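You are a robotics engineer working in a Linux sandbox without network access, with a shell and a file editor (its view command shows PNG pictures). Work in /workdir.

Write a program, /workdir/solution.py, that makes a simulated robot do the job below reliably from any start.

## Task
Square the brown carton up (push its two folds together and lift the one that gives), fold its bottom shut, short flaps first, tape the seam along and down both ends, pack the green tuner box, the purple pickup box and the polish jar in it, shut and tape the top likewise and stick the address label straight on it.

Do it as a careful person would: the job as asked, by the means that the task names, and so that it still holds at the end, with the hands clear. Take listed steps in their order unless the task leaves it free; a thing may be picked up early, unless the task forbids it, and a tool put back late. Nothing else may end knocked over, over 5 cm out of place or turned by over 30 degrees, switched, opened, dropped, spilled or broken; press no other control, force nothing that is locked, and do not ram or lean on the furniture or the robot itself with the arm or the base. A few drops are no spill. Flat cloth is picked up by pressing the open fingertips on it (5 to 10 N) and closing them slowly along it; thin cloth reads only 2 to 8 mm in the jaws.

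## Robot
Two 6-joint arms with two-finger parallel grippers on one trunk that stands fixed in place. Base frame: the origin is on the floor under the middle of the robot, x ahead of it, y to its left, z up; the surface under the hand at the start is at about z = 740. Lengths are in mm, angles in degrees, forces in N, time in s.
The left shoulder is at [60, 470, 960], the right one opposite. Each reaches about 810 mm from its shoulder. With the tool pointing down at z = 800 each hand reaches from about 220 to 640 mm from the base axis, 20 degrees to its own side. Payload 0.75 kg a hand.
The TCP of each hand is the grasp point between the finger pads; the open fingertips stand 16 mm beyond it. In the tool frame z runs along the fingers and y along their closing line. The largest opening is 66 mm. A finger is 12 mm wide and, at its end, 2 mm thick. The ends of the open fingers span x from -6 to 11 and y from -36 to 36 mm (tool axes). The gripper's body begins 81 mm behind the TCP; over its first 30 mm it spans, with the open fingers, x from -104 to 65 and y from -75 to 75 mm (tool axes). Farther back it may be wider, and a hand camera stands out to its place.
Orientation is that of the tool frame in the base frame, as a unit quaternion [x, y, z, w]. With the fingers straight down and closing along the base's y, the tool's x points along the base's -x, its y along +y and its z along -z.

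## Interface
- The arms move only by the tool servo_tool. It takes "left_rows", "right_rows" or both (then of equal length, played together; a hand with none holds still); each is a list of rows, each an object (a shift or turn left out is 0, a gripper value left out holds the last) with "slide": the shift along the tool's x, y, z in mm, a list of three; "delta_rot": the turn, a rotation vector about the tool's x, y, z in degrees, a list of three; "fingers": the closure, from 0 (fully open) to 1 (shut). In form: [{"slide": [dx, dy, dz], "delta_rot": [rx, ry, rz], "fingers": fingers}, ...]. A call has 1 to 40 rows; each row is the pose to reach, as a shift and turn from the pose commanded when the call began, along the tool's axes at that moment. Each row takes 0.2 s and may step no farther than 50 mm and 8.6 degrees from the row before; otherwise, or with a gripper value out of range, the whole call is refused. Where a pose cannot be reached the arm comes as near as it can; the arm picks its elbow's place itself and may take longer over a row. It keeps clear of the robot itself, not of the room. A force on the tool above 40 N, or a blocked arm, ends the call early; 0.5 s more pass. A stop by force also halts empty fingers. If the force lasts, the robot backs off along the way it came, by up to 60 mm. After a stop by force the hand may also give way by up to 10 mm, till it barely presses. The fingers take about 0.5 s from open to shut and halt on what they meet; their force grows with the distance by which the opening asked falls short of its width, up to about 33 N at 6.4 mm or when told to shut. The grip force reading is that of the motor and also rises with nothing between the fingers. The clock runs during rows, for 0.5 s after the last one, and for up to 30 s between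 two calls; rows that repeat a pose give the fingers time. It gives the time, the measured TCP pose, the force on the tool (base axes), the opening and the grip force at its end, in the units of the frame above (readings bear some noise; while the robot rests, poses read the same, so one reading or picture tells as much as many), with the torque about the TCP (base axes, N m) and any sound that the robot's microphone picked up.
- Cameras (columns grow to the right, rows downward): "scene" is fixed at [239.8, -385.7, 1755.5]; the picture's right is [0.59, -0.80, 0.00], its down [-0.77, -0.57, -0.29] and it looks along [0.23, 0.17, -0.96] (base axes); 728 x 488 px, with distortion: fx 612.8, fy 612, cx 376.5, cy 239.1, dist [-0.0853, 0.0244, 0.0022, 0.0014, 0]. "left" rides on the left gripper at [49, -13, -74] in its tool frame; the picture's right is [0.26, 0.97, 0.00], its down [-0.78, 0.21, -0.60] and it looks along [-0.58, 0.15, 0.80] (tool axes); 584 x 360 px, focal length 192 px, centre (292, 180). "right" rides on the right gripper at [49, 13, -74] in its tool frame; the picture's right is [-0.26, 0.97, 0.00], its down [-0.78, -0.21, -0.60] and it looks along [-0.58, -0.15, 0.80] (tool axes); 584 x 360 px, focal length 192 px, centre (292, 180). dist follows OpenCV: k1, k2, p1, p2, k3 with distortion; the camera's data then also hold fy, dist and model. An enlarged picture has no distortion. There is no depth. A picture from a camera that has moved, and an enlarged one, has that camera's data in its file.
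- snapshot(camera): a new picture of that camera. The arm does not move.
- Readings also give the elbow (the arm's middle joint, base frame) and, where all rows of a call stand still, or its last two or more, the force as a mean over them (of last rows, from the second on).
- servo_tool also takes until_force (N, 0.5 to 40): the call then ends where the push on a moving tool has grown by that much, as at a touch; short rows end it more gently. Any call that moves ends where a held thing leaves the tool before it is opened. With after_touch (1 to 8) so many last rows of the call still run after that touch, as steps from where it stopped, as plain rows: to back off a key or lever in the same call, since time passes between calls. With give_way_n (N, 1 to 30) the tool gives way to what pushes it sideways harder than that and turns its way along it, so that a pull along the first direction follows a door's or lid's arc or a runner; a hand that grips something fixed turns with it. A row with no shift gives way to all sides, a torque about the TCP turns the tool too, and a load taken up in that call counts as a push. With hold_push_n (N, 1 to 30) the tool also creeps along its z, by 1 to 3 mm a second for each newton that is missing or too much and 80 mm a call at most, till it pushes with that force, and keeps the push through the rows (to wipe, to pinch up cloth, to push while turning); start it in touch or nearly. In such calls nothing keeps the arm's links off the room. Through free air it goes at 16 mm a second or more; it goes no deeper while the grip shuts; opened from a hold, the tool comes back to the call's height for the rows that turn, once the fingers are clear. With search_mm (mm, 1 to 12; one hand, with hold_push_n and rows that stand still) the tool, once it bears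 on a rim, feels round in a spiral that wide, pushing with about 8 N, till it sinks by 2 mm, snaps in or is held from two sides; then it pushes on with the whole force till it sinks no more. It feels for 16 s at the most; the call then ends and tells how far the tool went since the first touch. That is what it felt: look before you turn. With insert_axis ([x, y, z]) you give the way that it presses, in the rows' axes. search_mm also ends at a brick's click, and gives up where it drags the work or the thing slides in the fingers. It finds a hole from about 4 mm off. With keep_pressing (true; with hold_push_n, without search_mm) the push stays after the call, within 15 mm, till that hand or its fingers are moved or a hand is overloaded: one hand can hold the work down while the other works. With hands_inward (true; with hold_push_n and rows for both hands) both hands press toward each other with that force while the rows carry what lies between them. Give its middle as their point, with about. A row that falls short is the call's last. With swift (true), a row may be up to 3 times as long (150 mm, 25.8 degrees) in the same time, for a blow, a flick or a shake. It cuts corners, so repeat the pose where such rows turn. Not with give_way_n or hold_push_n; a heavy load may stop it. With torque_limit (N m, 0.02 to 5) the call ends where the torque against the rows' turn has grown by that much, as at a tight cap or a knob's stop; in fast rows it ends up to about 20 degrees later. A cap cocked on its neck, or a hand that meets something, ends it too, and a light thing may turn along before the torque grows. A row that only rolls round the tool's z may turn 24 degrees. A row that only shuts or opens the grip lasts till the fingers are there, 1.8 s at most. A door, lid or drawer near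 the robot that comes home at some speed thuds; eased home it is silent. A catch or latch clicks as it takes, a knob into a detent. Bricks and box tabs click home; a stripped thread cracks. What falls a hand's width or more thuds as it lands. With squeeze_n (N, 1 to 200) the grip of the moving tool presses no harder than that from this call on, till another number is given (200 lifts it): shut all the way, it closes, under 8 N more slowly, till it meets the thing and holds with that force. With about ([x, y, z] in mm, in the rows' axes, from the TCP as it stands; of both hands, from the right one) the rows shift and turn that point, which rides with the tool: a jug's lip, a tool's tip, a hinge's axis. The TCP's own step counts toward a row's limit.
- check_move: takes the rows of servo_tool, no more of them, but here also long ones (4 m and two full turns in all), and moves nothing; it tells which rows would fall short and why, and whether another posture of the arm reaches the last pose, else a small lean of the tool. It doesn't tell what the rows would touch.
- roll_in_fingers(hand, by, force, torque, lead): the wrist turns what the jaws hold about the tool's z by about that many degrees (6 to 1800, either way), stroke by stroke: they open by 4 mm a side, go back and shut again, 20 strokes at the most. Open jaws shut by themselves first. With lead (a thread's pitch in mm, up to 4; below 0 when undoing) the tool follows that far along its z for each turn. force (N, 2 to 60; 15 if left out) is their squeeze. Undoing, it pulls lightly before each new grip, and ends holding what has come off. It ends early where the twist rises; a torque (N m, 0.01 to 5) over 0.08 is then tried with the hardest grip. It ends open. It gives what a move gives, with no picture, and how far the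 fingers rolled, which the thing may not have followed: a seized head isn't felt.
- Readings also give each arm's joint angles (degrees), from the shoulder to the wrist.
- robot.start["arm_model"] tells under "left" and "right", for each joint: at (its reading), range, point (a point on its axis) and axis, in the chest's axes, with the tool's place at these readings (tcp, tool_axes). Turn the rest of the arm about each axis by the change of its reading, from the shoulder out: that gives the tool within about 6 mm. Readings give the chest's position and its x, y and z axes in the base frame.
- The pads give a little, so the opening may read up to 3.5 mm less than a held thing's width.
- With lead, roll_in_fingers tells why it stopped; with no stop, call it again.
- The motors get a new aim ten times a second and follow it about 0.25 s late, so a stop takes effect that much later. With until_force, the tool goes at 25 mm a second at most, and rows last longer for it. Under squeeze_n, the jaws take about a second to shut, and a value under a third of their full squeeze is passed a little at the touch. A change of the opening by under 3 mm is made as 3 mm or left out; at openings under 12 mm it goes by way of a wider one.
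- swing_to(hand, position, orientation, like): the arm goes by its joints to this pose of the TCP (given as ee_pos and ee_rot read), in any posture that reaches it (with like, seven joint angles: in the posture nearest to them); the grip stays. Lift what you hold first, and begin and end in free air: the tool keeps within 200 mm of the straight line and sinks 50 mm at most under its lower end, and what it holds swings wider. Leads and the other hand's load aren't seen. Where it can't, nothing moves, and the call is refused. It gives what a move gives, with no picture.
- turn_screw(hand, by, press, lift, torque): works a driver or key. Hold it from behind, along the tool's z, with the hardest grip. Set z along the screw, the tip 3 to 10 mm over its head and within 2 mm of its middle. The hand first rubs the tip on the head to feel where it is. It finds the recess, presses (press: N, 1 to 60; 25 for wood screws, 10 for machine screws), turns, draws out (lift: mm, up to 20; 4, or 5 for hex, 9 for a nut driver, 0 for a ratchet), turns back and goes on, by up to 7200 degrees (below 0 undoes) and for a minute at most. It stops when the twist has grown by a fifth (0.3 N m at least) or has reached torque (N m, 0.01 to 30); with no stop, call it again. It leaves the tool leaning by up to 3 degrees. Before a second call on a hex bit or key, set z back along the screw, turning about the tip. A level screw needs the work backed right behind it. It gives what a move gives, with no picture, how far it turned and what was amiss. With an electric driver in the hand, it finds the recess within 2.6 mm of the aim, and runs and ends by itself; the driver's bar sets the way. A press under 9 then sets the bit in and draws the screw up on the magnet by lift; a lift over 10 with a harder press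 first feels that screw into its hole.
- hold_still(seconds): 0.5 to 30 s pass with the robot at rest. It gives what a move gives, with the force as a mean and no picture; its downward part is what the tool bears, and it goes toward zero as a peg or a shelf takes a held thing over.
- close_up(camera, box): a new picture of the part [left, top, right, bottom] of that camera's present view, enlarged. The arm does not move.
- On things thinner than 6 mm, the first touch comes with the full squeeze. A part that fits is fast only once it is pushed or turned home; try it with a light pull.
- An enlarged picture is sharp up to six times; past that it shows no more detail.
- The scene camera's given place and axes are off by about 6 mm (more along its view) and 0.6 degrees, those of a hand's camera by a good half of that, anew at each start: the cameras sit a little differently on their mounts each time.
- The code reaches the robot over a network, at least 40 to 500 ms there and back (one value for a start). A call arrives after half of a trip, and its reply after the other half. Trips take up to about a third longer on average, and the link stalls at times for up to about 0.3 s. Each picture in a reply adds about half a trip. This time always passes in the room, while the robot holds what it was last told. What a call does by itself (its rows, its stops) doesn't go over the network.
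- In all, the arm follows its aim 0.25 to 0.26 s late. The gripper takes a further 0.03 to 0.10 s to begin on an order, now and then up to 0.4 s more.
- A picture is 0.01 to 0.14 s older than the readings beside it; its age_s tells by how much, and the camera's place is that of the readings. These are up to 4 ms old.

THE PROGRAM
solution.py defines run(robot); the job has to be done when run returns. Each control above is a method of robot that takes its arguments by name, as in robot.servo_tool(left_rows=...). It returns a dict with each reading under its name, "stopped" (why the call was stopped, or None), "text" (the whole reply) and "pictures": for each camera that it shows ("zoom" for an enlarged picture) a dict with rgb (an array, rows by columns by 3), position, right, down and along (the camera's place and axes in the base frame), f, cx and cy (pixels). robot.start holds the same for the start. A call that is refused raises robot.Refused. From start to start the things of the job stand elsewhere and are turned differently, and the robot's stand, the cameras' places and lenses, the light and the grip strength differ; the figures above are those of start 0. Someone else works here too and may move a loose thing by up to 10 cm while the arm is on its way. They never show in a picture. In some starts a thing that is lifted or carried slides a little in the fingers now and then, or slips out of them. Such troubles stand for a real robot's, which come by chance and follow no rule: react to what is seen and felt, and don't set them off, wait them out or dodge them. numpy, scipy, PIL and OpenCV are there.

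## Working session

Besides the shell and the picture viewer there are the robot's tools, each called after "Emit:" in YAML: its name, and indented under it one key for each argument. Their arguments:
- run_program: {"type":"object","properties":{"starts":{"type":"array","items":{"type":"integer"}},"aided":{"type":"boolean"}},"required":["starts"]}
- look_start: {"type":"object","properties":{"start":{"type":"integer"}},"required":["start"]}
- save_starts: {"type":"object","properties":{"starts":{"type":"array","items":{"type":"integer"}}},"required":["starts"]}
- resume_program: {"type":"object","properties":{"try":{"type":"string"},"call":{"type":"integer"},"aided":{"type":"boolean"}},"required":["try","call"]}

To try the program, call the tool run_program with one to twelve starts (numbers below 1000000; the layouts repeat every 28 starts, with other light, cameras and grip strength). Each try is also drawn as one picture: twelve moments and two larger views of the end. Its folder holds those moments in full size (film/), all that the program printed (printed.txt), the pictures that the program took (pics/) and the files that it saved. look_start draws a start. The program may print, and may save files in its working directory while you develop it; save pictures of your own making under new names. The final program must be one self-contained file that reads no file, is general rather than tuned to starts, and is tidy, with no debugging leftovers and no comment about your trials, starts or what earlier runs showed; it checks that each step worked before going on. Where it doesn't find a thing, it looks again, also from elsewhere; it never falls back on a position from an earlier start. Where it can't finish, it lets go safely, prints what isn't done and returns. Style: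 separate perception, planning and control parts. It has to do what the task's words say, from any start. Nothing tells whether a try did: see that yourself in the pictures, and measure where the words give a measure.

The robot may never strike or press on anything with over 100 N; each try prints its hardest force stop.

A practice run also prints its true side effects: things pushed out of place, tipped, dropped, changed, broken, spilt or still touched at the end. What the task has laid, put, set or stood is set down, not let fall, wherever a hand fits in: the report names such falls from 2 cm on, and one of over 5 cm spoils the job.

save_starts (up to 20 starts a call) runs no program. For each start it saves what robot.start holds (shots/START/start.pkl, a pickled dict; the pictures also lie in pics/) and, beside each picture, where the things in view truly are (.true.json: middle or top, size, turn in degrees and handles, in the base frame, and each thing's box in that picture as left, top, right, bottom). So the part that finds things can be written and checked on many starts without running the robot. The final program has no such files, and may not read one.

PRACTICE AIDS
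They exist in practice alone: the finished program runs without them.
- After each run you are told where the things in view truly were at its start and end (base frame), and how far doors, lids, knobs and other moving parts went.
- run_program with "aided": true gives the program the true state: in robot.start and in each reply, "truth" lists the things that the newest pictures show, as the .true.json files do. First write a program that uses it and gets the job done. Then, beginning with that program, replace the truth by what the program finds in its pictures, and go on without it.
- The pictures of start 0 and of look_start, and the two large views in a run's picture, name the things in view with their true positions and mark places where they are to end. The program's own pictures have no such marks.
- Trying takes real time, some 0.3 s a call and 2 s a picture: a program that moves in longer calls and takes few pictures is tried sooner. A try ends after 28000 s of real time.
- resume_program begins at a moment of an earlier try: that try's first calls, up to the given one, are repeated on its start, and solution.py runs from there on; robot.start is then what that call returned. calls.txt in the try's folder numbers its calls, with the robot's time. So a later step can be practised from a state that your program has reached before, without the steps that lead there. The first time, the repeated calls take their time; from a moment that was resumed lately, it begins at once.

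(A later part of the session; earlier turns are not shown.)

Emit:
run_program:
  starts: [44,47,18,5]
  aided: true

```text
start 44: the program ran to its end; ended at 396 s after 229 calls; force stops 0; side effects: parts carton right bottom is still touched; pc pickup is still touched; pc tuners is still touched; pc polish is still touched; picture: runs/076_start44/film.png
truly, at the start (base frame, mm): brown carton middle [358.0, -65.0, 742.0], turned -89.0 degrees; green tuner box middle [417.0, 122.0, 757.0], turned 1.0 degrees; brown carton inside top [313.0, -65.0, 828.0], turned -89.0 degrees; purple pickup box middle [308.0, 157.0, 759.0], turned -82.0 degrees; polish jar middle [442.0, 275.0, 761.0], turned -12.0 degrees; address label middle [557.0, 112.0, 815.0], turned -81.0 degrees; brown carton left wall middle [357.0, -30.0, 749.0], turned to 2.0 degrees (shut 90.0, open 0.0); brown carton left bottom flap middle [267.0, -31.0, 749.0], turned to 0.0 degrees (shut 90.0, open 0.0); brown carton front bottom flap middle [264.0, -66.0, 742.0], turned to 0.0 degrees (shut 90.0, open 0.0); brown carton back wall middle [359.0, -235.0, 752.0], turned to 178.0 degrees (shut 90.0, open 0.0); brown carton left top flap middle [447.0, -29.0, 749.0], turned to 0.0 degrees (shut 90.0, open 0.0); brown carton front top flap middle [451.0, -64.0, 742.0], turned to 0.0 degrees (shut 90.0, open 0.0); brown carton back bottom flap middle [266.0, -236.0, 752.0], turned to 0.0 degrees (shut 90.0, open 0.0); brown carton back top flap middle [453.0, -234.0, 752.0], turned to 0.0 degrees (shut 90.0, open 0.0); label feeder middle [616.0, 122.0, 777.0], turned -81.0 degrees
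truly, at the end (base frame, mm): brown carton middle [342.0, -180.0, 876.0], turned -66.0 degrees; green tuner box middle [5.0, -79.0, 850.0], turned 0.0 degrees; brown carton inside top [421.0, -145.0, 921.0], turned -66.0 degrees; purple pickup box middle [1.0, 2.0, 852.0], turned 179.0 degrees; polish jar middle [6.0, 84.0, 854.0], turned -12.0 degrees; address label middle [557.0, 112.0, 815.0], turned -81.0 degrees; brown carton right bottom flap middle [455.0, -219.0, 920.0], turned to 94.5 degrees (shut 90.0, open 0.0); brown carton right wall middle [472.0, -259.0, 876.0], turned to 88.1 degrees (shut 90.0, open 0.0); brown carton back bottom flap middle [513.0, -110.0, 969.0], turned to -15.4 degrees (shut 90.0, open 0.0); brown carton back wall middle [503.0, -115.0, 876.0], turned to 91.9 degrees (shut 90.0, open 0.0); brown carton right top flap middle [471.0, -259.0, 786.0], turned to 0.0 degrees (shut 90.0, open 0.0); brown carton front bottom flap middle [342.0, -180.0, 970.0], turned to -0.2 degrees (shut 90.0, open 0.0); brown carton back top flap middle [505.0, -114.0, 783.0], turned to -3.1 degrees (shut 90.0, open 0.0); brown carton front top flap middle [341.0, -180.0, 783.0], turned to -0.2 degrees (shut 90.0, open 0.0); brown carton left bottom flap middle [373.0, -37.0, 966.0], turned to 1.3 degrees (shut 90.0, open 0.0); brown carton left wall middle [373.0, -36.0, 876.0], turned to 88.1 degrees (shut 90.0, open 0.0)
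truly, parts that move: brown carton left wall turns from 90 (shut) to 0 (open) degrees: 2 at the start, 2 to 135 on the way, 88.1 at the end; brown carton left bottom flap turns from 90 (shut) to 0 (open) degrees: 0 at the start, -0.4 to 5.1 on the way, 1.3 at the end; brown carton front bottom flap turns from 90 (shut) to 0 (open) degrees: 0 at the start, -0.4 to 2.3 on the way, -0.2 at the end; brown carton back wall turns from 90 (shut) to 0 (open) degrees: 178 at the start, 45 to 178 on the way, 91.9 at the end; brown carton left top flap turns from 90 (shut) to 0 (open) degrees: 0 at the start, -0.7 to 0 on the way, -0.5 at the end; brown carton front top flap turns from 90 (shut) to 0 (open) degrees: 0 at the start, -0.4 to 12.1 on the way, -0.2 at the end; brown carton back bottom flap turns from 90 (shut) to 0 (open) degrees: 0 at the start, -15.7 to 0 on the way, -15.4 at the end; brown carton back top flap turns from 90 (shut) to 0 (open) degrees: 0 at the start, -6.4 to 2.5 on the way, -3.1 at the end
FAILED close_flaps Trouble('the carton is not to be seen')

start 47: the program ran to its end; ended at 490 s after 242 calls; force stops 0; side effects: parts carton right bottom is still touched; pc pickup is still touched; pc tuners is still touched; pc polish is still touched; picture: runs/076_start47/film.png
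truly, at the start (base frame, mm): brown carton middle [318.0, -164.0, 742.0], turned -70.0 degrees; green tuner box middle [387.0, 226.0, 757.0], turned 53.0 degrees; brown carton inside top [276.0, -179.0, 828.0], turned -70.0 degrees; purple pickup box middle [332.0, 44.0, 759.0], turned 92.0 degrees; polish jar middle [281.0, 309.0, 761.0], turned -52.0 degrees; address label middle [410.0, 50.0, 815.0], turned -73.0 degrees; label feeder middle [467.0, 68.0, 777.0], turned -73.0 degrees; brown carton left top flap middle [390.0, -100.0, 749.0], turned to 0.0 degrees (shut 90.0, open 0.0); brown carton left wall middle [305.0, -131.0, 749.0], turned to 2.0 degrees (shut 90.0, open 0.0); brown carton left bottom flap middle [221.0, -162.0, 749.0], turned to 0.0 degrees (shut 90.0, open 0.0); brown carton front bottom flap middle [229.0, -196.0, 742.0], turned to 0.0 degrees (shut 90.0, open 0.0); brown carton front top flap middle [406.0, -132.0, 742.0], turned to 0.0 degrees (shut 90.0, open 0.0); brown carton back wall middle [376.0, -324.0, 752.0], turned to 178.0 degrees (shut 90.0, open 0.0); brown carton back bottom flap middle [288.0, -356.0, 752.0], turned to 0.0 degrees (shut 90.0, open 0.0); brown carton back top flap middle [464.0, -291.0, 752.0], turned to 0.0 degrees (shut 90.0, open 0.0); leaflet middle [698.0, -129.0, 873.0], turned -102.0 degrees
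truly, at the end (base frame, mm): brown carton middle [328.0, -250.0, 876.0], turned -64.0 degrees; green tuner box middle [6.0, -85.0, 850.0], turned 0.0 degrees; brown carton inside top [406.0, -213.0, 921.0], turned -64.0 degrees; purple pickup box middle [6.0, 79.0, 852.0], turned 180.0 degrees; polish jar middle [7.0, -3.0, 854.0], turned -52.0 degrees; address label middle [410.0, 50.0, 815.0], turned -73.0 degrees; brown carton right bottom flap middle [442.0, -284.0, 921.0], turned to 93.5 degrees (shut 90.0, open 0.0); brown carton back bottom flap middle [490.0, -174.0, 970.0], turned to -7.0 degrees (shut 90.0, open 0.0); brown carton back wall middle [486.0, -177.0, 876.0], turned to 90.8 degrees (shut 90.0, open 0.0); brown carton right wall middle [460.0, -323.0, 876.0], turned to 89.2 degrees (shut 90.0, open 0.0); brown carton front bottom flap middle [328.0, -251.0, 970.0], turned to -1.1 degrees (shut 90.0, open 0.0); brown carton back top flap middle [484.0, -177.0, 783.0], turned to 2.4 degrees (shut 90.0, open 0.0); brown carton right top flap middle [460.0, -323.0, 787.0], turned to 0.0 degrees (shut 90.0, open 0.0); brown carton left bottom flap middle [356.0, -108.0, 966.0], turned to 6.0 degrees (shut 90.0, open 0.0); brown carton left wall middle [354.0, -104.0, 876.0], turned to 89.2 degrees (shut 90.0, open 0.0); brown carton front top flap middle [329.0, -250.0, 783.0], turned to 0.7 degrees (shut 90.0, open 0.0)
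truly, parts that move: brown carton left top flap turns from 90 (shut) to 0 (open) degrees: 0 at the start, -0.3 to 0 on the way, -0.3 at the end; brown carton left wall turns from 90 (shut) to 0 (open) degrees: 2 at the start, 2 to 135 on the way, 89.2 at the end; brown carton left bottom flap turns from 90 (shut) to 0 (open) degrees: 0 at the start, 0 to 18.1 on the way, 6 at the end; brown carton front bottom flap turns from 90 (shut) to 0 (open) degrees: 0 at the start, -3.1 to 2.1 on the way, -1.1 at the end; brown carton front top flap turns from 90 (shut) to 0 (open) degrees: 0 at the start, -0.6 to 13.6 on the way, 0.7 at the end; brown carton back wall turns from 90 (shut) to 0 (open) degrees: 178 at the start, 45 to 178 on the way, 90.8 at the end; brown carton back bottom flap turns from 90 (shut) to 0 (open) degrees: 0 at the start, -20.5 to 0 on the way, -7 at the end; brown carton back top flap turns from 90 (shut) to 0 (open) degrees: 0 at the start, 0 to 2.7 on the way, 2.4 at the end
FAILED close_flaps Trouble('the carton is not to be seen')

start 18: the program ran to its end; ended at 467 s after 273 calls; force stops 0; side effects: parts carton right bottom is still touched; pc pickup is still touched; pc tuners is still touched; pc polish is still touched; picture: runs/076_start18/film.png
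truly, at the start (base frame, mm): brown carton middle [384.0, -204.0, 742.0], turned -89.0 degrees; green tuner box middle [342.0, 198.0, 757.0], turned -109.0 degrees; brown carton inside top [339.0, -205.0, 828.0], turned -89.0 degrees; purple pickup box middle [303.0, -5.0, 759.0], turned 116.0 degrees; polish jar middle [432.0, 168.0, 761.0], turned 179.0 degrees; address label middle [392.0, 16.0, 815.0], turned -101.0 degrees; brown carton back top flap middle [481.0, -372.0, 752.0], turned to 0.0 degrees (shut 90.0, open 0.0); brown carton back wall middle [387.0, -374.0, 752.0], turned to 178.0 degrees (shut 90.0, open 0.0); label feeder middle [451.0, 5.0, 777.0], turned -101.0 degrees; brown carton back bottom flap middle [293.0, -375.0, 752.0], turned to 0.0 degrees (shut 90.0, open 0.0); brown carton front top flap middle [478.0, -203.0, 742.0], turned to 0.0 degrees (shut 90.0, open 0.0); brown carton left top flap middle [473.0, -167.0, 749.0], turned to 0.0 degrees (shut 90.0, open 0.0); brown carton left bottom flap middle [294.0, -170.0, 749.0], turned to 0.0 degrees (shut 90.0, open 0.0); brown carton left wall middle [383.0, -169.0, 749.0], turned to 2.0 degrees (shut 90.0, open 0.0); brown carton front bottom flap middle [290.0, -206.0, 742.0], turned to 0.0 degrees (shut 90.0, open 0.0); leaflet middle [698.0, -178.0, 873.0], turned -90.0 degrees
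truly, at the end (base frame, mm): brown carton middle [370.0, -276.0, 876.0], turned -73.0 degrees; green tuner box middle [9.0, -85.0, 850.0], turned 180.0 degrees; brown carton inside top [453.0, -251.0, 921.0], turned -73.0 degrees; purple pickup box middle [7.0, 78.0, 852.0], turned -180.0 degrees; polish jar middle [6.0, -5.0, 854.0], turned 179.0 degrees; address label middle [392.0, 16.0, 815.0], turned -101.0 degrees; brown carton right bottom flap middle [478.0, -329.0, 920.0], turned to 93.8 degrees (shut 90.0, open 0.0); brown carton right wall middle [489.0, -370.0, 876.0], turned to 87.7 degrees (shut 90.0, open 0.0); brown carton back bottom flap middle [542.0, -230.0, 970.0], turned to -5.7 degrees (shut 90.0, open 0.0); brown carton back wall middle [538.0, -232.0, 876.0], turned to 92.3 degrees (shut 90.0, open 0.0); brown carton front bottom flap middle [369.0, -276.0, 970.0], turned to -0.8 degrees (shut 90.0, open 0.0); brown carton left bottom flap middle [419.0, -138.0, 966.0], turned to 1.3 degrees (shut 90.0, open 0.0); brown carton back top flap middle [535.0, -232.0, 783.0], turned to 3.0 degrees (shut 90.0, open 0.0); brown carton left wall middle [418.0, -137.0, 876.0], turned to 87.7 degrees (shut 90.0, open 0.0); brown carton front top flap middle [370.0, -276.0, 783.0], turned to 0.6 degrees (shut 90.0, open 0.0); brown carton left top flap middle [418.0, -138.0, 787.0], turned to 0.3 degrees (shut 90.0, open 0.0)
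truly, parts that move: brown carton back top flap turns from 90 (shut) to 0 (open) degrees: 0 at the start, -0.1 to 6.3 on the way, 3 at the end; brown carton back wall turns from 90 (shut) to 0 (open) degrees: 178 at the start, 45 to 178 on the way, 92.3 at the end; brown carton back bottom flap turns from 90 (shut) to 0 (open) degrees: 0 at the start, -16.8 to 0 on the way, -5.7 at the end; brown carton front top flap turns from 90 (shut) to 0 (open) degrees: 0 at the start, -0.2 to 12.2 on the way, 0.6 at the end; brown carton left top flap turns from 90 (shut) to 0 (open) degrees: 0 at the start, 0 to 0.4 on the way, 0.3 at the end; brown carton left bottom flap turns from 90 (shut) to 0 (open) degrees: 0 at the start, -1.1 to 12.4 on the way, 1.3 at the end; brown carton left wall turns from 90 (shut) to 0 (open) degrees: 2 at the start, 2 to 135 on the way, 87.7 at the end; brown carton front bottom flap turns from 90 (shut) to 0 (open) degrees: 0 at the start, -2.9 to 3.6 on the way, -0.8 at the end
FAILED close_flaps Trouble('the carton is not to be seen')

start 5: the program ran to its end; ended at 351 s after 185 calls; force stops 0; side effects: parts carton right bottom is still touched; pc pickup is still touched; pc tuners is still touched; pc polish is still touched; picture: runs/076_start5/film.png
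truly, at the start (base frame, mm): brown carton middle [491.0, -70.0, 742.0], turned -85.0 degrees; green tuner box middle [544.0, 180.0, 757.0], turned -90.0 degrees; brown carton inside top [447.0, -73.0, 828.0], turned -85.0 degrees; purple pickup box middle [436.0, 155.0, 759.0], turned -22.0 degrees; polish jar middle [483.0, 323.0, 761.0], turned -119.0 degrees; address label middle [605.0, 245.0, 815.0], turned -111.0 degrees; brown carton left bottom flap middle [399.0, -42.0, 749.0], turned to 0.0 degrees (shut 90.0, open 0.0); brown carton front bottom flap middle [398.0, -77.0, 742.0], turned to 0.0 degrees (shut 90.0, open 0.0); brown carton left wall middle [488.0, -35.0, 749.0], turned to 2.0 degrees (shut 90.0, open 0.0); brown carton back bottom flap middle [412.0, -247.0, 752.0], turned to 0.0 degrees (shut 90.0, open 0.0); brown carton back wall middle [505.0, -239.0, 752.0], turned to 178.0 degrees (shut 90.0, open 0.0); brown carton left top flap middle [578.0, -27.0, 749.0], turned to 0.0 degrees (shut 90.0, open 0.0); brown carton front top flap middle [585.0, -62.0, 742.0], turned to 0.0 degrees (shut 90.0, open 0.0); label feeder middle [661.0, 224.0, 777.0], turned -111.0 degrees
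truly, at the end (base frame, mm): brown carton middle [319.0, -262.0, 876.0], turned -51.0 degrees; green tuner box middle [2.0, 86.0, 850.0], turned 180.0 degrees; brown carton inside top [386.0, -208.0, 921.0], turned -51.0 degrees; address label middle [605.0, 245.0, 815.0], turned -111.0 degrees; brown carton right bottom flap middle [472.0, -316.0, 967.0], turned to -0.0 degrees (shut 90.0, open 0.0); brown carton right wall middle [472.0, -315.0, 877.0], turned to 79.2 degrees (shut 90.0, open 0.0); brown carton back bottom flap middle [472.0, -179.0, 971.0], turned to -0.6 degrees (shut 90.0, open 0.0); brown carton front bottom flap middle [319.0, -262.0, 970.0], turned to -0.2 degrees (shut 90.0, open 0.0); brown carton back wall middle [472.0, -179.0, 877.0], turned to 100.8 degrees (shut 90.0, open 0.0); brown carton right top flap middle [472.0, -315.0, 787.0], turned to -0.0 degrees (shut 90.0, open 0.0); brown carton left bottom flap middle [319.0, -127.0, 967.0], turned to 0.9 degrees (shut 90.0, open 0.0); brown carton back top flap middle [472.0, -179.0, 783.0], turned to 0.1 degrees (shut 90.0, open 0.0); brown carton left wall middle [319.0, -126.0, 877.0], turned to 79.2 degrees (shut 90.0, open 0.0); brown carton front top flap middle [320.0, -261.0, 783.0], turned to 1.8 degrees (shut 90.0, open 0.0); red tape gun middle [574.0, -442.0, 769.0], turned 9.0 degrees; brown carton left top flap middle [319.0, -126.0, 787.0], turned to 0.0 degrees (shut 90.0, open 0.0)
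truly, parts that move: brown carton left bottom flap turns from 90 (shut) to 0 (open) degrees: 0 at the start, -0.1 to 4.1 on the way, 0.9 at the end; brown carton front bottom flap turns from 90 (shut) to 0 (open) degrees: 0 at the start, -0.2 to 1.9 on the way, -0.2 at the end; brown carton left wall turns from 90 (shut) to 0 (open) degrees: 2 at the start, 2 to 134.9 on the way, 79.2 at the end; brown carton back bottom flap turns from 90 (shut) to 0 (open) degrees: 0 at the start, -0.6 to 0 on the way, -0.6 at the end; brown carton back wall turns from 90 (shut) to 0 (open) degrees: 178 at the start, 45.1 to 178 on the way, 100.8 at the end; brown carton left top flap turns from 90 (shut) to 0 (open) degrees: 0 at the start, 0 to 0 on the way, 0 at the end; brown carton front top flap turns from 90 (shut) to 0 (open) degrees: 0 at the start, 0 to 1.8 on the way, 1.8 at the end; brown carton right bottom flap turns from 90 (shut) to 0 (open) degrees: -0 at the start, -0 to 0.4 on the way, -0 at the end
FAILED close_flaps Trouble('the left hand cannot reach')
```

```bash
cd /workdir; for s in 44 47 18 5; do echo == $s; sed -n '/square_up done/,$p' runs/076_start$s/log.txt | cut -c1-190; done
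```

```text
== 44
     ~ square_up done #132 t=245 cpu 9: C 415,-154,742 y-89.0 t0; wall 71
plan (360, -230, 40) (1, 50, 28, 0)
   see #136 0.95 418,-151,1,71,0,0,1,1 err 3,3,0,0
[up] #140 t=270 | R 315,-110,1006 lag -1,1,-34 F -7,-11,21 w 3 q 52,37,45,7,121,14
   see #146 0.97 405,-183,46,81,0,2,1,-1 err 2,2,1,1
     ~ stand_up done #147 t=280 cpu 1: C 332,-237,876 y-45.0 t90; wall 80; Blrfb 0,0,1,-1
plan work (420, -160, 37) 0.9
plan (90, 45, 180) (-83, 40, 0, 42, 180) (-88, -68, 180, -10) (-99, -34, 0, 0)
   see #152 0.93 406,-184,46,81,-1,2,0,0 err 3,1,1,0
     ~ slid C 330,-228,877 y-43.0 t90; wall 79; Blrfb 0,0,1,-1
   see #160 0.86 405,-174,48,79,-2,2,2,-2 err 4,0,1,0
[square] #163 t=309 | L 439,-42,999 lag 1,0,-2 F 7,-12,-1 w 3 | R 510,-244,988 lag 0,-1,1 F -6,0,0 w 3
     ~  C 344,-215,878 y-52.0 t90; wall 88; Blrfb 0,-1,1,0; Tlrfb 0,0,-,2
     ~ spread C 345,-215,878 y-53.0 t90; wall 90; Blrfb 0,-1,1,0
[short] #167 t=316 | R 461,-176,919 lag -2,-1,-5 F 2,3,7 w 56
     ~  C 341,-208,876 y-53.0 t90; wall 87; Blrfb 0,100,1,0
   see #173 0.90 413,-154,37,88,-1,0,50,0 err 2,2,0,1
   see #181 0.91 414,-154,38,87,1,2,52,0 err 2,2,1,1
[pushed] #184 t=340 | L 438,-51,955 lag -3,-5,4 F -9,16,-1 w 66
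     ~  C 342,-208,876 y-57.0 t90; wall 69; Blrfb 5,41,0,-15; Tlrfb 0,-,1,0
[pushed] #188 t=347 | L 431,-37,921 lag 1,-4,5 F 1,-1,10 w 40
     ~  C 342,-208,876 y-57.0 t90; wall 77; Blrfb 1,40,0,-8; Tlrfb 0,-,1,0
[press 8] #190 t=348 | L 431,-37,921 lag 1,-4,5 F -2,3,9 w 40
     ~ low C 342,-208,876 y-57.0 t90; wall 77; Blrfb 1,40,0,-8; Tlrfb 0,-,1,0
[press 7] #196 t=359 | R 436,-252,917 lag 1,2,2 F 4,1,10 w 0
     ~  C 364,-201,876 y-68.0 t90; wall 87; Blrfb 1,102,0,-6
[24] #198 t=361 | L 421,-41,915 lag 5,-5,15 F -6,14,1 w 22
     ~  C 364,-201,876 y-68.0 t90; wall 87; Blrfb 1,103,0,-6
[56] #200 t=364 | L 424,-42,928 lag 3,-3,6 F -4,14,2 w 0
     ~  C 364,-201,876 y-68.0 t90; wall 87; Blrfb 1,104,0,-6
     ~ unpinned C 363,-198,876 y-68.0 t90; wall 86; Blrfb 1,60,0,-6
[taken] #206 t=371 | L 424,-44,928 lag 3,-1,6 F -2,8,2 w 0 | R 502,-202,969 lag 0,0,-2 F 14,1,-4 w 0
     ~  C 363,-198,876 y-68.0 t90; wall 86; Blrfb 1,60,0,-6
[handed] #208 t=374 | L 374,-31,960 lag 1,0,1 F 5,-15,-4 w 26 | R 499,-204,963 lag 1,0,0 F 18,2,-4 w 0
     ~  C 363,-198,876 y-68.0 t90; wall 85; Blrfb 1,64,0,-6
[flat] #210 t=378 | R 471,-223,934 lag -1,2,1 F -5,-2,13 w 48
     ~  C 343,-182,876 y-65.0 t90; wall 87; Blrfb 1,89,0,-15; Tlrfb 0,0,-,-6
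[press 13] #212 t=379 | R 471,-223,934 lag -1,2,1 F -6,-2,12 w 48
[flat] #213 t=381 | R 489,-213,925 lag 2,3,4 F 16,1,5 w 0
     ~  C 342,-180,876 y-66.0 t90; wall 88; Blrfb 1,94,0,-15; Tlrfb 0,0,-,-3
[press 13] #215 t=382 | R 489,-213,925 lag 2,3,4 F 15,0,5 w 0
   see #228 0.52 0.31 0.30 0.28 0.36 0.13 414,-154,38,87,90,2,90,90 err -10,-7,14,-1
FAILED close_flaps #228 Trouble('the carton is not to be seen') see_carton:1741 < see:2379 < take_flap:1868 < fold_front:1996 < close_flaps:2027
     ~ end C 342,-180,876 y-66.0 t90; wall 88; Blrfb 1,94,0,-15; Tlrfb -,0,0,-3
[end] #229 t=395 | L 325,28,1170 lag 1,0,0 F -7,13,-10 w 46 | R 489,-213,925 lag 3,3,4 F 6,-1,3 w 0
== 47
     ~ square_up done #143 t=306 cpu 10: C 381,-239,742 y-93.0 t0; wall 75
plan (360, -230, 40) (1, 50, 28, 0)
   see #148 0.94 383,-237,-3,75,1,2,1,1 err 2,2,0,0
[up] #152 t=338 | R 315,-111,997 lag 0,2,-25 F -4,-6,18 w 2 q 52,38,46,7,121,14
   see #159 0.97 396,-195,45,84,0,0,1,0 err 1,1,-1,0
     ~ stand_up done #160 t=350 cpu 2: C 327,-252,876 y-44.0 t90; wall 83; Blrfb 1,0,1,0
plan work (400, -180, 37) 1.0
plan (90, 45, 180) (-83, 40, 0, 42, 180) (-88, -68, 180, -10) (-99, -34, 0, 0)
   see #165 0.95 396,-195,46,83,-1,0,2,1 err 1,0,0,0
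     ~ slid C 318,-246,876 y-45.0 t90; wall 82; Blrfb 1,0,1,0
   see #173 0.90 389,-191,45,82,-1,1,1,-2 err 2,0,0,0
[square] #176 t=384 | L 419,-62,997 lag 1,0,0 F 11,-18,0 w 2 | R 487,-266,989 lag 2,1,-1 F -1,2,-4 w 2
     ~  C 327,-236,877 y-53.0 t90; wall 90; Blrfb 1,-1,1,0; Tlrfb 0,0,-,1
     ~ spread C 328,-235,878 y-53.0 t90; wall 91; Blrfb 1,-1,1,0; Tlrfb 0,0,-,1
[short] #180 t=393 | R 439,-197,918 lag 0,0,-4 F 2,2,9 w 56
     ~  C 326,-230,877 y-52.0 t90; wall 89; Blrfb 1,103,1,0; Tlrfb -,0,0,1
   see #186 0.87 396,-172,37,87,0,-3,50,0 err 1,2,0,0
   see #194 0.91 398,-171,37,87,-1,-1,54,-1 err 2,1,0,1
[pushed] #197 t=421 | L 424,-69,958 lag -4,-5,0 F -10,20,3 w 66
     ~  C 328,-226,876 y-58.0 t90; wall 73; Blrfb 18,55,-3,-20; Tlrfb 0,-,0,1
[pushed] #201 t=429 | L 417,-54,923 lag -1,-5,3 F 1,0,13 w 40
     ~  C 325,-225,876 y-56.0 t90; wall 75; Blrfb 6,53,-2,-17
[press 8] #203 t=431 | L 418,-54,923 lag -1,-5,3 F -1,3,12 w 40
     ~ low C 325,-225,876 y-56.0 t90; wall 75; Blrfb 6,53,-2,-17
[press 7] #209 t=444 | R 416,-272,915 lag 2,2,4 F 2,1,7 w 0
     ~  C 345,-246,876 y-59.0 t90; wall 87; Blrfb 6,102,-1,-7
[24] #211 t=446 | L 408,-59,914 lag 3,-5,15 F -6,13,1 w 22
     ~  C 345,-246,876 y-59.0 t90; wall 87; Blrfb 6,102,-1,-7
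[56] #213 t=450 | L 411,-60,928 lag 2,-3,6 F -4,15,2 w 0
     ~  C 344,-247,876 y-59.0 t90; wall 87; Blrfb 7,103,-1,-7
     ~ unpinned C 344,-247,876 y-59.0 t90; wall 87; Blrfb 7,60,-1,-7; Tlrfb 0,-,-,1
[taken] #219 t=459 | L 411,-62,928 lag 2,-1,6 F -2,8,2 w 0 | R 484,-220,969 lag 1,-1,-2 F 15,0,-4 w 0
     ~  C 346,-247,876 y-58.0 t90; wall 88; Blrfb 7,60,-1,-7; Tlrfb 0,0,-,1
[handed] #221 t=462 | L 361,-49,960 lag -1,-1,1 F 5,-14,-4 w 26 | R 482,-224,962 lag 1,1,1 F 8,2,-4 w 0
     ~  C 346,-248,876 y-58.0 t90; wall 87; Blrfb 6,65,-1,-7; Tlrfb 0,0,-,1
[flat] #223 t=467 | R 454,-242,934 lag 0,2,1 F -11,-2,14 w 48
     ~  C 331,-253,877 y-63.0 t90; wall 88; Blrfb 6,92,-1,-7; Tlrfb 0,0,-,2
[press 13] #225 t=468 | R 454,-241,934 lag 0,2,1 F -10,-2,14 w 48
[flat] #226 t=470 | R 472,-231,923 lag 2,2,6 F 13,0,4 w 0
     ~  C 329,-250,877 y-64.0 t90; wall 89; Blrfb 6,93,-1,-7; Tlrfb 0,0,-,2
[press 13] #228 t=472 | R 472,-231,923 lag 2,2,6 F 12,1,4 w 0
   see #241 0.53 0.54 0.51 0.51 0.30 0.48 398,-171,37,87,90,-1,90,90 err -10,41,11,-2
FAILED close_flaps #241 Trouble('the carton is not to be seen') see_carton:1741 < see:2379 < take_flap:1868 < fold_front:1996 < close_flaps:2027
     ~ end C 328,-250,876 y-64.0 t90; wall 89; Blrfb 6,93,-1,-7; Tlrfb -,0,0,2
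[end] #242 t=488 | L 317,13,1169 lag -2,0,0 F -8,14,-13 w 46 | R 472,-232,923 lag 3,2,5 F 4,1,3 w 0
== 18
     ~ square_up done #171 t=307 cpu 11: C 370,-288,742 y-95.0 t0; wall 72
plan (360, -230, 40) (1, 50, 28, 0)
   see #176 0.87 369,-287,-5,72,-1,2,0,0 err -1,1,0,-1
[up] #180 t=335 | R 314,-113,1003 lag 1,5,-31 F -8,-12,21 w 2 q 52,36,47,7,120,14
   see #186 0.92 398,-199,42,85,1,1,0,0 err -1,-1,-1,1
     ~ stand_up done #187 t=345 cpu 2: C 329,-252,876 y-47.0 t90; wall 84; Blrfb 0,0,1,-1
plan work (400, -220, 30) 1.4
plan (90, 45, 180) (-83, 40, 0, 42, 180) (-88, -68, 180, -10) (-95, -42, 0, 0)
   see #192 0.92 398,-200,42,84,1,1,0,-1 err -1,-2,-1,0
     ~ slid C 313,-271,876 y-53.0 t90; wall 83; Blrfb 0,0,1,-1; Tlrfb -,0,1,0
   see #200 0.82 389,-228,37,82,1,2,1,-1 err -1,-1,0,-1
[square] #203 t=374 | L 432,-106,997 lag 2,0,1 F 15,-23,0 w 2 | R 477,-319,987 lag 1,4,1 F 0,2,-4 w 2
     ~  C 324,-266,877 y-60.0 t90; wall 90; Blrfb 0,0,1,0
     ~ spread C 324,-267,877 y-60.0 t90; wall 90; Blrfb 0,0,1,-1
[short] #207 t=382 | R 436,-241,917 lag 1,-1,-3 F 0,1,9 w 56
     ~  C 321,-258,877 y-60.0 t90; wall 87; Blrfb 0,99,1,0
   see #213 0.84 398,-215,30,84,1,0,51,-1 err 0,-1,0,-2
   see #221 0.84 399,-213,31,85,1,-1,51,0 err 0,0,1,-1
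[pushed] #224 t=406 | L 434,-119,956 lag -1,-3,2 F -14,23,-2 w 66
     ~  C 322,-253,876 y-62.0 t90; wall 66; Blrfb 12,39,-2,-16
[pushed] #228 t=414 | L 429,-104,922 lag 2,-3,4 F 1,-3,11 w 40
     ~  C 320,-254,876 y-62.0 t90; wall 72; Blrfb 1,33,-1,-9
[press 8] #230 t=415 | L 428,-102,913 lag 3,-5,13 F -6,8,0 w 40
     ~ low C 320,-254,876 y-62.0 t90; wall 72; Blrfb 1,33,0,-9
[press 7] #236 t=426 | R 404,-314,916 lag 3,3,3 F 1,0,7 w 0
     ~  C 349,-253,876 y-76.0 t90; wall 87; Blrfb 1,100,0,-5
[24] #238 t=428 | L 421,-104,910 lag 3,-6,20 F -4,11,1 w 22
     ~  C 349,-253,876 y-76.0 t90; wall 87; Blrfb 1,101,0,-5
[56] #240 t=431 | L 423,-107,926 lag 3,-3,8 F -6,19,2 w 0
     ~  C 349,-253,876 y-76.0 t90; wall 87; Blrfb 1,102,0,-5
     ~ unpinned C 349,-250,876 y-76.0 t90; wall 86; Blrfb 1,59,0,-5
[taken] #246 t=439 | L 423,-108,928 lag 3,-2,7 F -3,11,2 w 0 | R 482,-275,969 lag 0,1,-3 F 15,-1,-3 w 0
     ~  C 349,-250,876 y-76.0 t90; wall 85; Blrfb 1,59,0,-5
[handed] #248 t=442 | L 376,-90,962 lag -1,0,-1 F 6,-18,-2 w 26 | R 479,-276,965 lag 2,1,-1 F 9,0,0 w 0
     ~  C 349,-252,876 y-76.0 t90; wall 84; Blrfb 1,62,0,-5
[flat] #250 t=446 | R 447,-292,931 lag 2,3,4 F -12,-1,10 w 49
     ~  C 357,-272,879 y-77.0 t91; wall 89; Blrfb 1,93,0,-9; Tlrfb -,0,1,1
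[press 13] #252 t=447 | R 448,-292,931 lag 2,3,4 F -12,-1,10 w 49
[flat] #253 t=449 | R 467,-284,919 lag 4,2,10 F 14,-1,1 w 0
     ~  C 371,-274,877 y-74.0 t90; wall 87; Blrfb 1,94,0,-5; Tlrfb -,0,0,6
[press 13] #255 t=450 | R 467,-284,919 lag 4,2,10 F 13,0,1 w 0
   see #260 0.25 0.58 455,-253,17,87,90,-1,90,90 err -2,0,1,0
   see #272 0.54 0.54 0.46 0.47 0.50 0.26 455,-253,17,87,90,-1,90,90 err -1,0,0,0
FAILED close_flaps #272 Trouble('the carton is not to be seen') see_carton:1741 < see:2379 < take_flap:1868 < fold_front:1996 < close_flaps:2027
     ~ end C 370,-276,876 y-73.0 t90; wall 87; Blrfb 1,93,0,-5; Tlrfb 0,-,0,3
[end] #273 t=465 | L 347,-26,1129 lag 0,-2,1 F 10,-15,8 w 46 | R 466,-284,920 lag 5,3,9 F 5,0,-1 w 0
== 5
     ~ square_up done #160 t=289 cpu 8: C 493,-56,742 y-87.0 t0; wall 71
plan (360, -230, 40) (1, 50, 20, 0)
   see #164 0.97 499,-45,4,72,0,1,1,0 err 6,11,1,0
[up] #168 t=315 | R 314,-110,982 lag 2,2,-10 F -12,-12,4 w 3
   see #174 0.91 409,-197,63,67,2,-2,1,2 err 10,8,0,0
     ~ stand_up done #175 t=326 cpu 2: C 332,-262,876 y-27.0 t90; wall 66; Tlrfb -,-,1,-
plan work (420, -200, 30) 0.9
plan (90, 45, 180) (-83, 40, 0, 42, 180) (-88, -68, 180, -10) (-97, -38, 0, 0)
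   see #180 0.93 408,-197,64,66,3,-1,0,1 err 9,7,1,0
     ~ slid C 319,-262,876 y-51.0 t90; wall 79; Tlrfb 0,0,1,0
FAILED close_flaps #184 Trouble('the left hand cannot reach') travel:1603 < take_flap:1867 < pull_square:1917 < close_flaps:2014 < run:2349
     ~ end C 319,-262,876 y-51.0 t90; wall 79; Tlrfb 0,0,1,0
[end] #185 t=350 | L 374,76,1169 lag -1,2,3 F -3,3,-2 w 0 | R 499,-296,988 lag 0,0,1 F 14,6,4 w 3
```

```bash
cd /workdir; sed -n '/def press_down/,/def fold_back/p;/def close_flaps/,/def take_gun/p;/def pull_square/,/def move_to/p' runs/065_start32/solution.py; sed -n '/stand_up done/,/close_flaps done/p' runs/065_start32/log.txt | cut -c1-170
```

```text
    def pull_square(self, there, grasp):
        """The left hand takes the back flap and, against the right one, pulls the corners square."""
        path = back_flap_path(there, grasp)
        self.take_flap('left', 'back', lambda: (grasp, path))
        pull = 3 * there.frame[:3, 0] * (there.z == Carton.BOTTOM_UP)
        self.rig.both(path[0], self.rig.goal('right'), mm=5, deg=2, push={'left': pull, 'right': -pull}, loose=True)
        self.things['carton'] = there; show('square'); truth()

    def move_to_work(self):
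    def press_down(self, hand, T, force, most):
        """Takes a hand down to a pose against the flaps' spring, pushing as hard as it takes; gives that force."""
        rig, arm = self.rig, self.rig.arm[hand]
        rig.move(hand, T, mm=7, push=-force * Z, loose=True)
        for _ in range(TRIES):
            if abs(arm.lag[2]) < 4.5 or (arm.lag[2] < 0 and force >= most):
                break
            force = min(force - 2 * np.sign(arm.lag[2]), most)
            rig.move(hand, T, push=-force * Z, loose=True)
        show('press %.0f'%force,hand)
        return force

    def fold_left(self, grasp):
        """The left hand's inner finger bends the left flap in by its top, then pushes it down near its hinge."""
        rig = self.rig
        self.travel('left', shifted(left_push(self.carton.hinge('back'), grasp, -20, 62, 66), 50 * Z), 0, back_flap_path(self.carton, grasp)[1:])
        self.see_carton()
        H = self.carton.hinge('back')
        for radius, opening, angles in ((62, 66, np.arange(-20, 66, 5.0)), (39, 40, np.arange(15, 101, 5.0))):
            rig.move('left', left_push(H, grasp, angles[0], 62, 66), mm=15, push=0 * Z)
            rig.move('left', left_push(H, grasp, angles[0], radius, opening), mm=10, fingers=1 - opening / 66)
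            forces = [H[:3, :3] @ ry(-a) @ X * -crease_torque(a, WIDTH) / radius for a in angles]
            rig.play({'left': [left_push(H, grasp, a, radius, opening) for a in angles]}, push={'left': forces}); show('pushed','left'); truth()
        self.press_down('left', left_push(H, grasp, 100), 11, 19); truth('low')

    def fold_back(self, low, pin, high):
    def close_flaps(self):
        """Folds the short flaps and then the long ones; the left hand stays on the seam."""
        rig, blocks = self.rig, self.blocks('carton')
        spot = plan_work(self.carton.z, blocks, self.carton.values[:2])
        there = standing(spot, self.carton.z)
        back, pin = best(BACK_GRASPS, lambda g: back_flap_cost(there, g, blocks), 'fold the back flap', 12), plan_pin(there, blocks)
        hold, way = best(HOLDS, lambda g: front_flap_cost(there, g, blocks), 'fold the front flap', 12), plan_high_pinch(there, pin, blocks)
        pinning = pin_path(there, pin)
        print('plan',back,pin,way,hold)
        grasp = self.take_short('right', spot, arm_blocks('left', posture('left', back_flap_path(there, back)[0]))[2:])
        self.slide_standing(spot, grasp); truth('slid')
        self.pull_square(there, back)
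        self.fold_right(grasp)
        self.travel('right', shifted(pinning[0], 25 * Z), 1, pinning)
        rig.move('right', *pinning[:2], mm=15, push=0 * Z)
        self.press_down('right', pinning[2], 11, 20)
        self.carton.values[6] = 100
        self.leave_flap('left')
        self.busy += HANDS
        self.fold_left(back)
        self.fold_back(back, pinning, way)
        self.carton.values[4:] = 90, 0, 90, 90
        self.fold_front(hold)
        self.carton.values[4:] = 90
        rig.move('right', shifted(rig.goal('right'), 70 * Z), push=0 * Z, mm=20); show('hold','left')
        self.busy.remove('right')

    def take_gun(self):
```

```bash
cd /workdir; sed -n '1,/close_flaps done/p' runs/074_start32/log.txt | cut -c1-170; sed -n '/survey done/,/square_up done/p' runs/076_start5/log.txt | cut -c1-170
```

```text
   see #388 0.97 441,-175,41,93,1,1,-1,4 err 8,-11,-1,5
     ~ spread C 497,-113,792 y-48.0 t90; wall 87; Blrfb 89,89,90,90; Tlrfb 0,0,3,0
plan work (440, -180, 44) 1.1
plan (90, 45, 180) (-83, 40, 0, 42, 180) (-97, -60, 180, -18) (-97, -38, 0, 0)
   see #399 0.92 437,-180,41,92,0,0,-2,4 err 8,-10,-1,5
     ~ slid C 499,-110,792 y-46.0 t90; wall 87; Blrfb 89,89,90,90; Tlrfb 0,0,3,1
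   see #407 0.82 441,-179,42,93,0,3,-1,4 err 8,-10,-2,5
[square] #410 t=674 | L 446,-59,916 lag 0,-2,-2 F -9,12,4 w 2 | R 540,-256,905 lag 0,3,0 F -8,-6,0 w 2
     ~  C 500,-110,792 y-46.0 t90; wall 87; Blrfb 89,89,90,90; Tlrfb 0,1,2,1
     ~ spread C 499,-110,792 y-46.0 t90; wall 87; Blrfb 89,89,90,90; Tlrfb 0,1,0,1
[short] #414 t=681 | R 483,-192,835 lag -2,0,-4 F 1,1,9 w 55
     ~  C 499,-111,792 y-46.0 t90; wall 87; Blrfb 89,89,90,90; Tlrfb 0,98,0,1
   see #420 0.97 443,-182,43,91,0,1,50,0 err 9,-11,-1,3
   see #428 0.92 445,-182,43,91,1,2,52,1 err 10,-10,-1,3
[pushed] #431 t=703 | L 450,-79,882 lag 2,1,-6 F -10,12,5 w 66
     ~  C 500,-112,792 y-46.0 t90; wall 88; Blrfb 89,89,90,90; Tlrfb 54,49,0,0
[pushed] #435 t=710 | L 448,-62,844 lag -1,-1,-1 F 1,-1,9 w 40
     ~  C 500,-112,792 y-46.0 t90; wall 88; Blrfb 89,89,90,90; Tlrfb 100,49,0,0
[press 8] #437 t=710 | L 448,-62,844 lag -1,-2,0 F 2,-2,8 w 40
     ~ low C 500,-112,792 y-46.0 t90; wall 87; Blrfb 89,89,90,90; Tlrfb 101,49,0,0
[press 7] #443 t=720 | R 468,-269,836 lag 0,2,0 F 3,2,8 w 0
     ~  C 500,-112,792 y-46.0 t90; wall 87; Blrfb 89,89,90,90; Tlrfb 102,100,0,0
[24] #445 t=722 | L 445,-64,849 lag -4,-4,-2 F -2,10,9 w 23
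     ~  C 500,-112,792 y-46.0 t90; wall 87; Blrfb 89,89,90,90; Tlrfb 102,101,12,0
[56] #447 t=725 | L 440,-66,851 lag 3,-2,0 F -6,15,8 w 3
     ~  C 497,-109,792 y-44.0 t90; wall 87; Blrfb 89,89,90,90; Tlrfb 89,102,51,0
     ~ unpinned C 497,-110,793 y-45.0 t90; wall 87; Blrfb 89,89,90,90; Tlrfb 89,85,51,0
[taken] #453 t=732 | L 441,-66,852 lag 2,-1,0 F -4,10,7 w 3 q 70,55,63,-78,56,46 | R 539,-224,884 lag 0,1,0 F 16,0,-2 w 2
     ~  C 498,-110,793 y-45.0 t90; wall 87; Blrfb 89,89,90,90; Tlrfb 89,85,50,0
[handed] #455 t=734 | L 389,-58,879 lag 0,-1,-1 F 5,-14,-5 w 26 | R 536,-223,883 lag 1,-1,-3 F 0,2,0 w 3
     ~  C 490,-112,792 y-42.0 t90; wall 87; Blrfb 89,89,90,90; Tlrfb 88,85,51,0
[flat] #457 t=738 | R 508,-244,853 lag 0,2,-1 F -17,-3,14 w 48 q 7,56,58,52,99,71
     ~  C 489,-116,792 y-43.0 t90; wall 87; Blrfb 89,89,90,90; Tlrfb 90,90,90,0
[press 13] #459 t=739 | R 508,-244,853 lag 0,2,-1 F -18,-4,14 w 48 q 7,56,57,52,99,72
[flat] #460 t=741 | R 530,-235,847 lag -1,3,-1 F 19,1,7 w 0 q 7,55,59,55,92,60
     ~  C 489,-115,792 y-43.0 t90; wall 87; Blrfb 89,89,90,90; Tlrfb 90,90,90,0
[press 13] #462 t=742 | R 530,-235,847 lag -1,3,-1 F 20,3,7 w 0 q 7,55,59,54,92,60
   see #467 0.87 436,-188,46,92,90,1,90,90 err 10,-11,-1,4
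[flat] #470 t=756 | L 368,-129,853 lag 5,-1,-1 F 0,-8,20 w 48
     ~  C 490,-115,792 y-44.0 t90; wall 87; Blrfb 89,-,-,-; Tlrfb 90,90,90,90
[press 19] #472 t=757 | L 368,-129,853 lag 5,-1,-1 F 3,-10,24 w 48
[hold] #473 t=759 | L 368,-129,853 lag 5,-1,-1 F 2,-9,25 w 48
     ~ close_flaps done #474 t=759 cpu 10: C 490,-115,792 y-44.0 t90; wall 87; Blrfb 89,-,-,-; Tlrfb 90,90,90,90
     ~ survey done #32 t=80 cpu 4: C 491,-70,742 y-85.0 t0; wall 2
     ~ clear_table done #66 t=154 cpu 3: wall -
plan flat [499.1 -59.2] 6
plan (-90, 0) 0 0.0
   see #71 0.88 499,-59,5,2,0,0,1,1 err 8,11,0,0
   see #112 0.97 499,-59,6,2,0,0,1,1 err 8,11,1,0
plan flat [498.8 -59.3] 6
plan (-90, 0) 0 0.0
   see #117 0.88 499,-58,5,2,0,0,2,2 err 8,12,0,0
   rise 2.6 shift 7.2
[lifted] #142 t=257 | L 469,69,742 lag -7,0,-9 F -2,6,10 w 0 | R 497,-287,847 lag -1,7,1 F -1,-5,-7 w 66
     ~  C 495,-59,744 y-86.0 t1; wall 28
[90] #144 t=264 | R 483,-142,929 lag 0,3,-4 F -12,-10,1 w 66
     ~  C 495,-60,743 y-86.0 t1; wall 90
     ~ slid C 494,-60,742 y-87.0 t0; wall 90
[over] #150 t=277 | R 471,-21,882 lag 0,-1,-4 F -16,-13,0 w 66
     ~  C 494,-60,742 y-87.0 t0; wall 134
   see #159 0.98 499,-45,4,72,0,1,1,1 err 6,11,1,0
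     ~ square_up done #160 t=289 cpu 8: C 493,-56,742 y-87.0 t0; wall 71
```

```bash
cd /workdir; sed -n '/^class Carton/,/^GUN\|^ROLL/p' dev/shape.py | head -70; grep -n -A12 "^def wall_frames" dev/shape.py; cat dev/ed.py
```

```text
class Carton:
    """The carton: values are x, y, its turn, its corner's angle and the angles of the upper flaps; z tells how it stands."""

    name = 'carton'
    LYING, BOTTOM_UP, TOP_UP = TABLE, TABLE + 136.5, TABLE + 53.5

    def __init__(self, values=None, z=TABLE):
        self.values, self.z = None if values is None else np.array(values, float), z

    @property
    def base(self):
        return place(*self.values[:3])

    @property
    def frame(self):
        x, y, yaw, corner = self.values[:4]
        return lying_frame(x, y, yaw, corner) if self.z == self.LYING else place(x, y, yaw + 90, self.z)

    @property
    def seam(self):
        """The frame in the middle of the upper opening, at the height of the short flaps' hinges."""
        return self.frame @ pose((0, 0, hinge_height(WIDTH)))

    def hinge(self, side):
        """The frame on an upper flap's hinge: x along it, y inward, z up."""
        F, length = wall_frames(self.values[3])[SIDES.index(side)]
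        return self.frame @ F @ pose((0, 0, hinge_height(length)))

    @property
    def solids(self):
        return carton_solids(self.frame, self.values[3], self.values[4:], [90.0 * (self.z == self.TOP_UP)] * 4)

    def parts(self, values):
        return {'brown': Carton(values, self.z).solids}

    @property
    def blocks(self):
        P = apply(inv(self.base), np.vstack(self.solids))
        return [Block(self.base @ pose((P.min(0) + P.max(0)) / 2), np.ptp(P, axis=0))]


ITEMS = {'green tuner box': (115.0, 50.0, 34.0), 'purple pickup box': (90.0, 52.0, 38.0), 'polish jar': (52.0, 52.0, 42.0)}
FEEDER, LABEL = (120.0, 118.0, 75.0), (46.0, 76.0, 0.4)
EASEL = pose(R=ry(30))
HANDLE = cuboid((129, 18, 29), (-125, -24, 0))
ROLL = cylinder(52.5, -23, 25, 24) + (0, 1.5, 0)
30:def wall_frames(corner):
31-    """Frames in the middle of the carton's walls (x along the wall, y inward, z toward the upper flaps) and their lengths.
32-
33-    The carton's own frame has x along the seam toward the left and y toward the front wall; corner is 90 when it is square.
34-    """
35-    c, s = WIDTH / 2 * np.cos(np.radians(corner)), WIDTH / 2 * np.sin(np.radians(corner))
36-    ends = np.array([(LENGTH / 2 - c, -s, 0), (LENGTH / 2 + c, s, 0), (c - LENGTH / 2, s, 0), (-LENGTH / 2 - c, -s, 0)])
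37-    return [(pose((a + b) / 2, rz(heading(b - a))) @ pose((0, -CARD / 2, 0)), length)
38-            for a, b, length in zip(ends, np.roll(ends, -1, axis=0), (WIDTH, LENGTH) * 2)]
39-
40-
41-def hinge_height(length):
42-    return 51.0 if length == LENGTH else 47.0
def sub(f,a,b,n=1):
    f='/workdir/dev/'+f+'.py'; s=open(f).read(); assert s.count(a)>=1,(f,a); open(f,'w').write(s.replace(a,b) if n==0 else s.replace(a,b,n))
def cut(f,a,b,new):
    f='/workdir/dev/'+f+'.py'; s=open(f).read(); i=s.index(a); j=len(s) if b is None else s.index(b,i); open(f,'w').write(s[:i]+new+s[j:])
def add(f,new):
    open('/workdir/dev/'+f+'.py','a').write(new)
```

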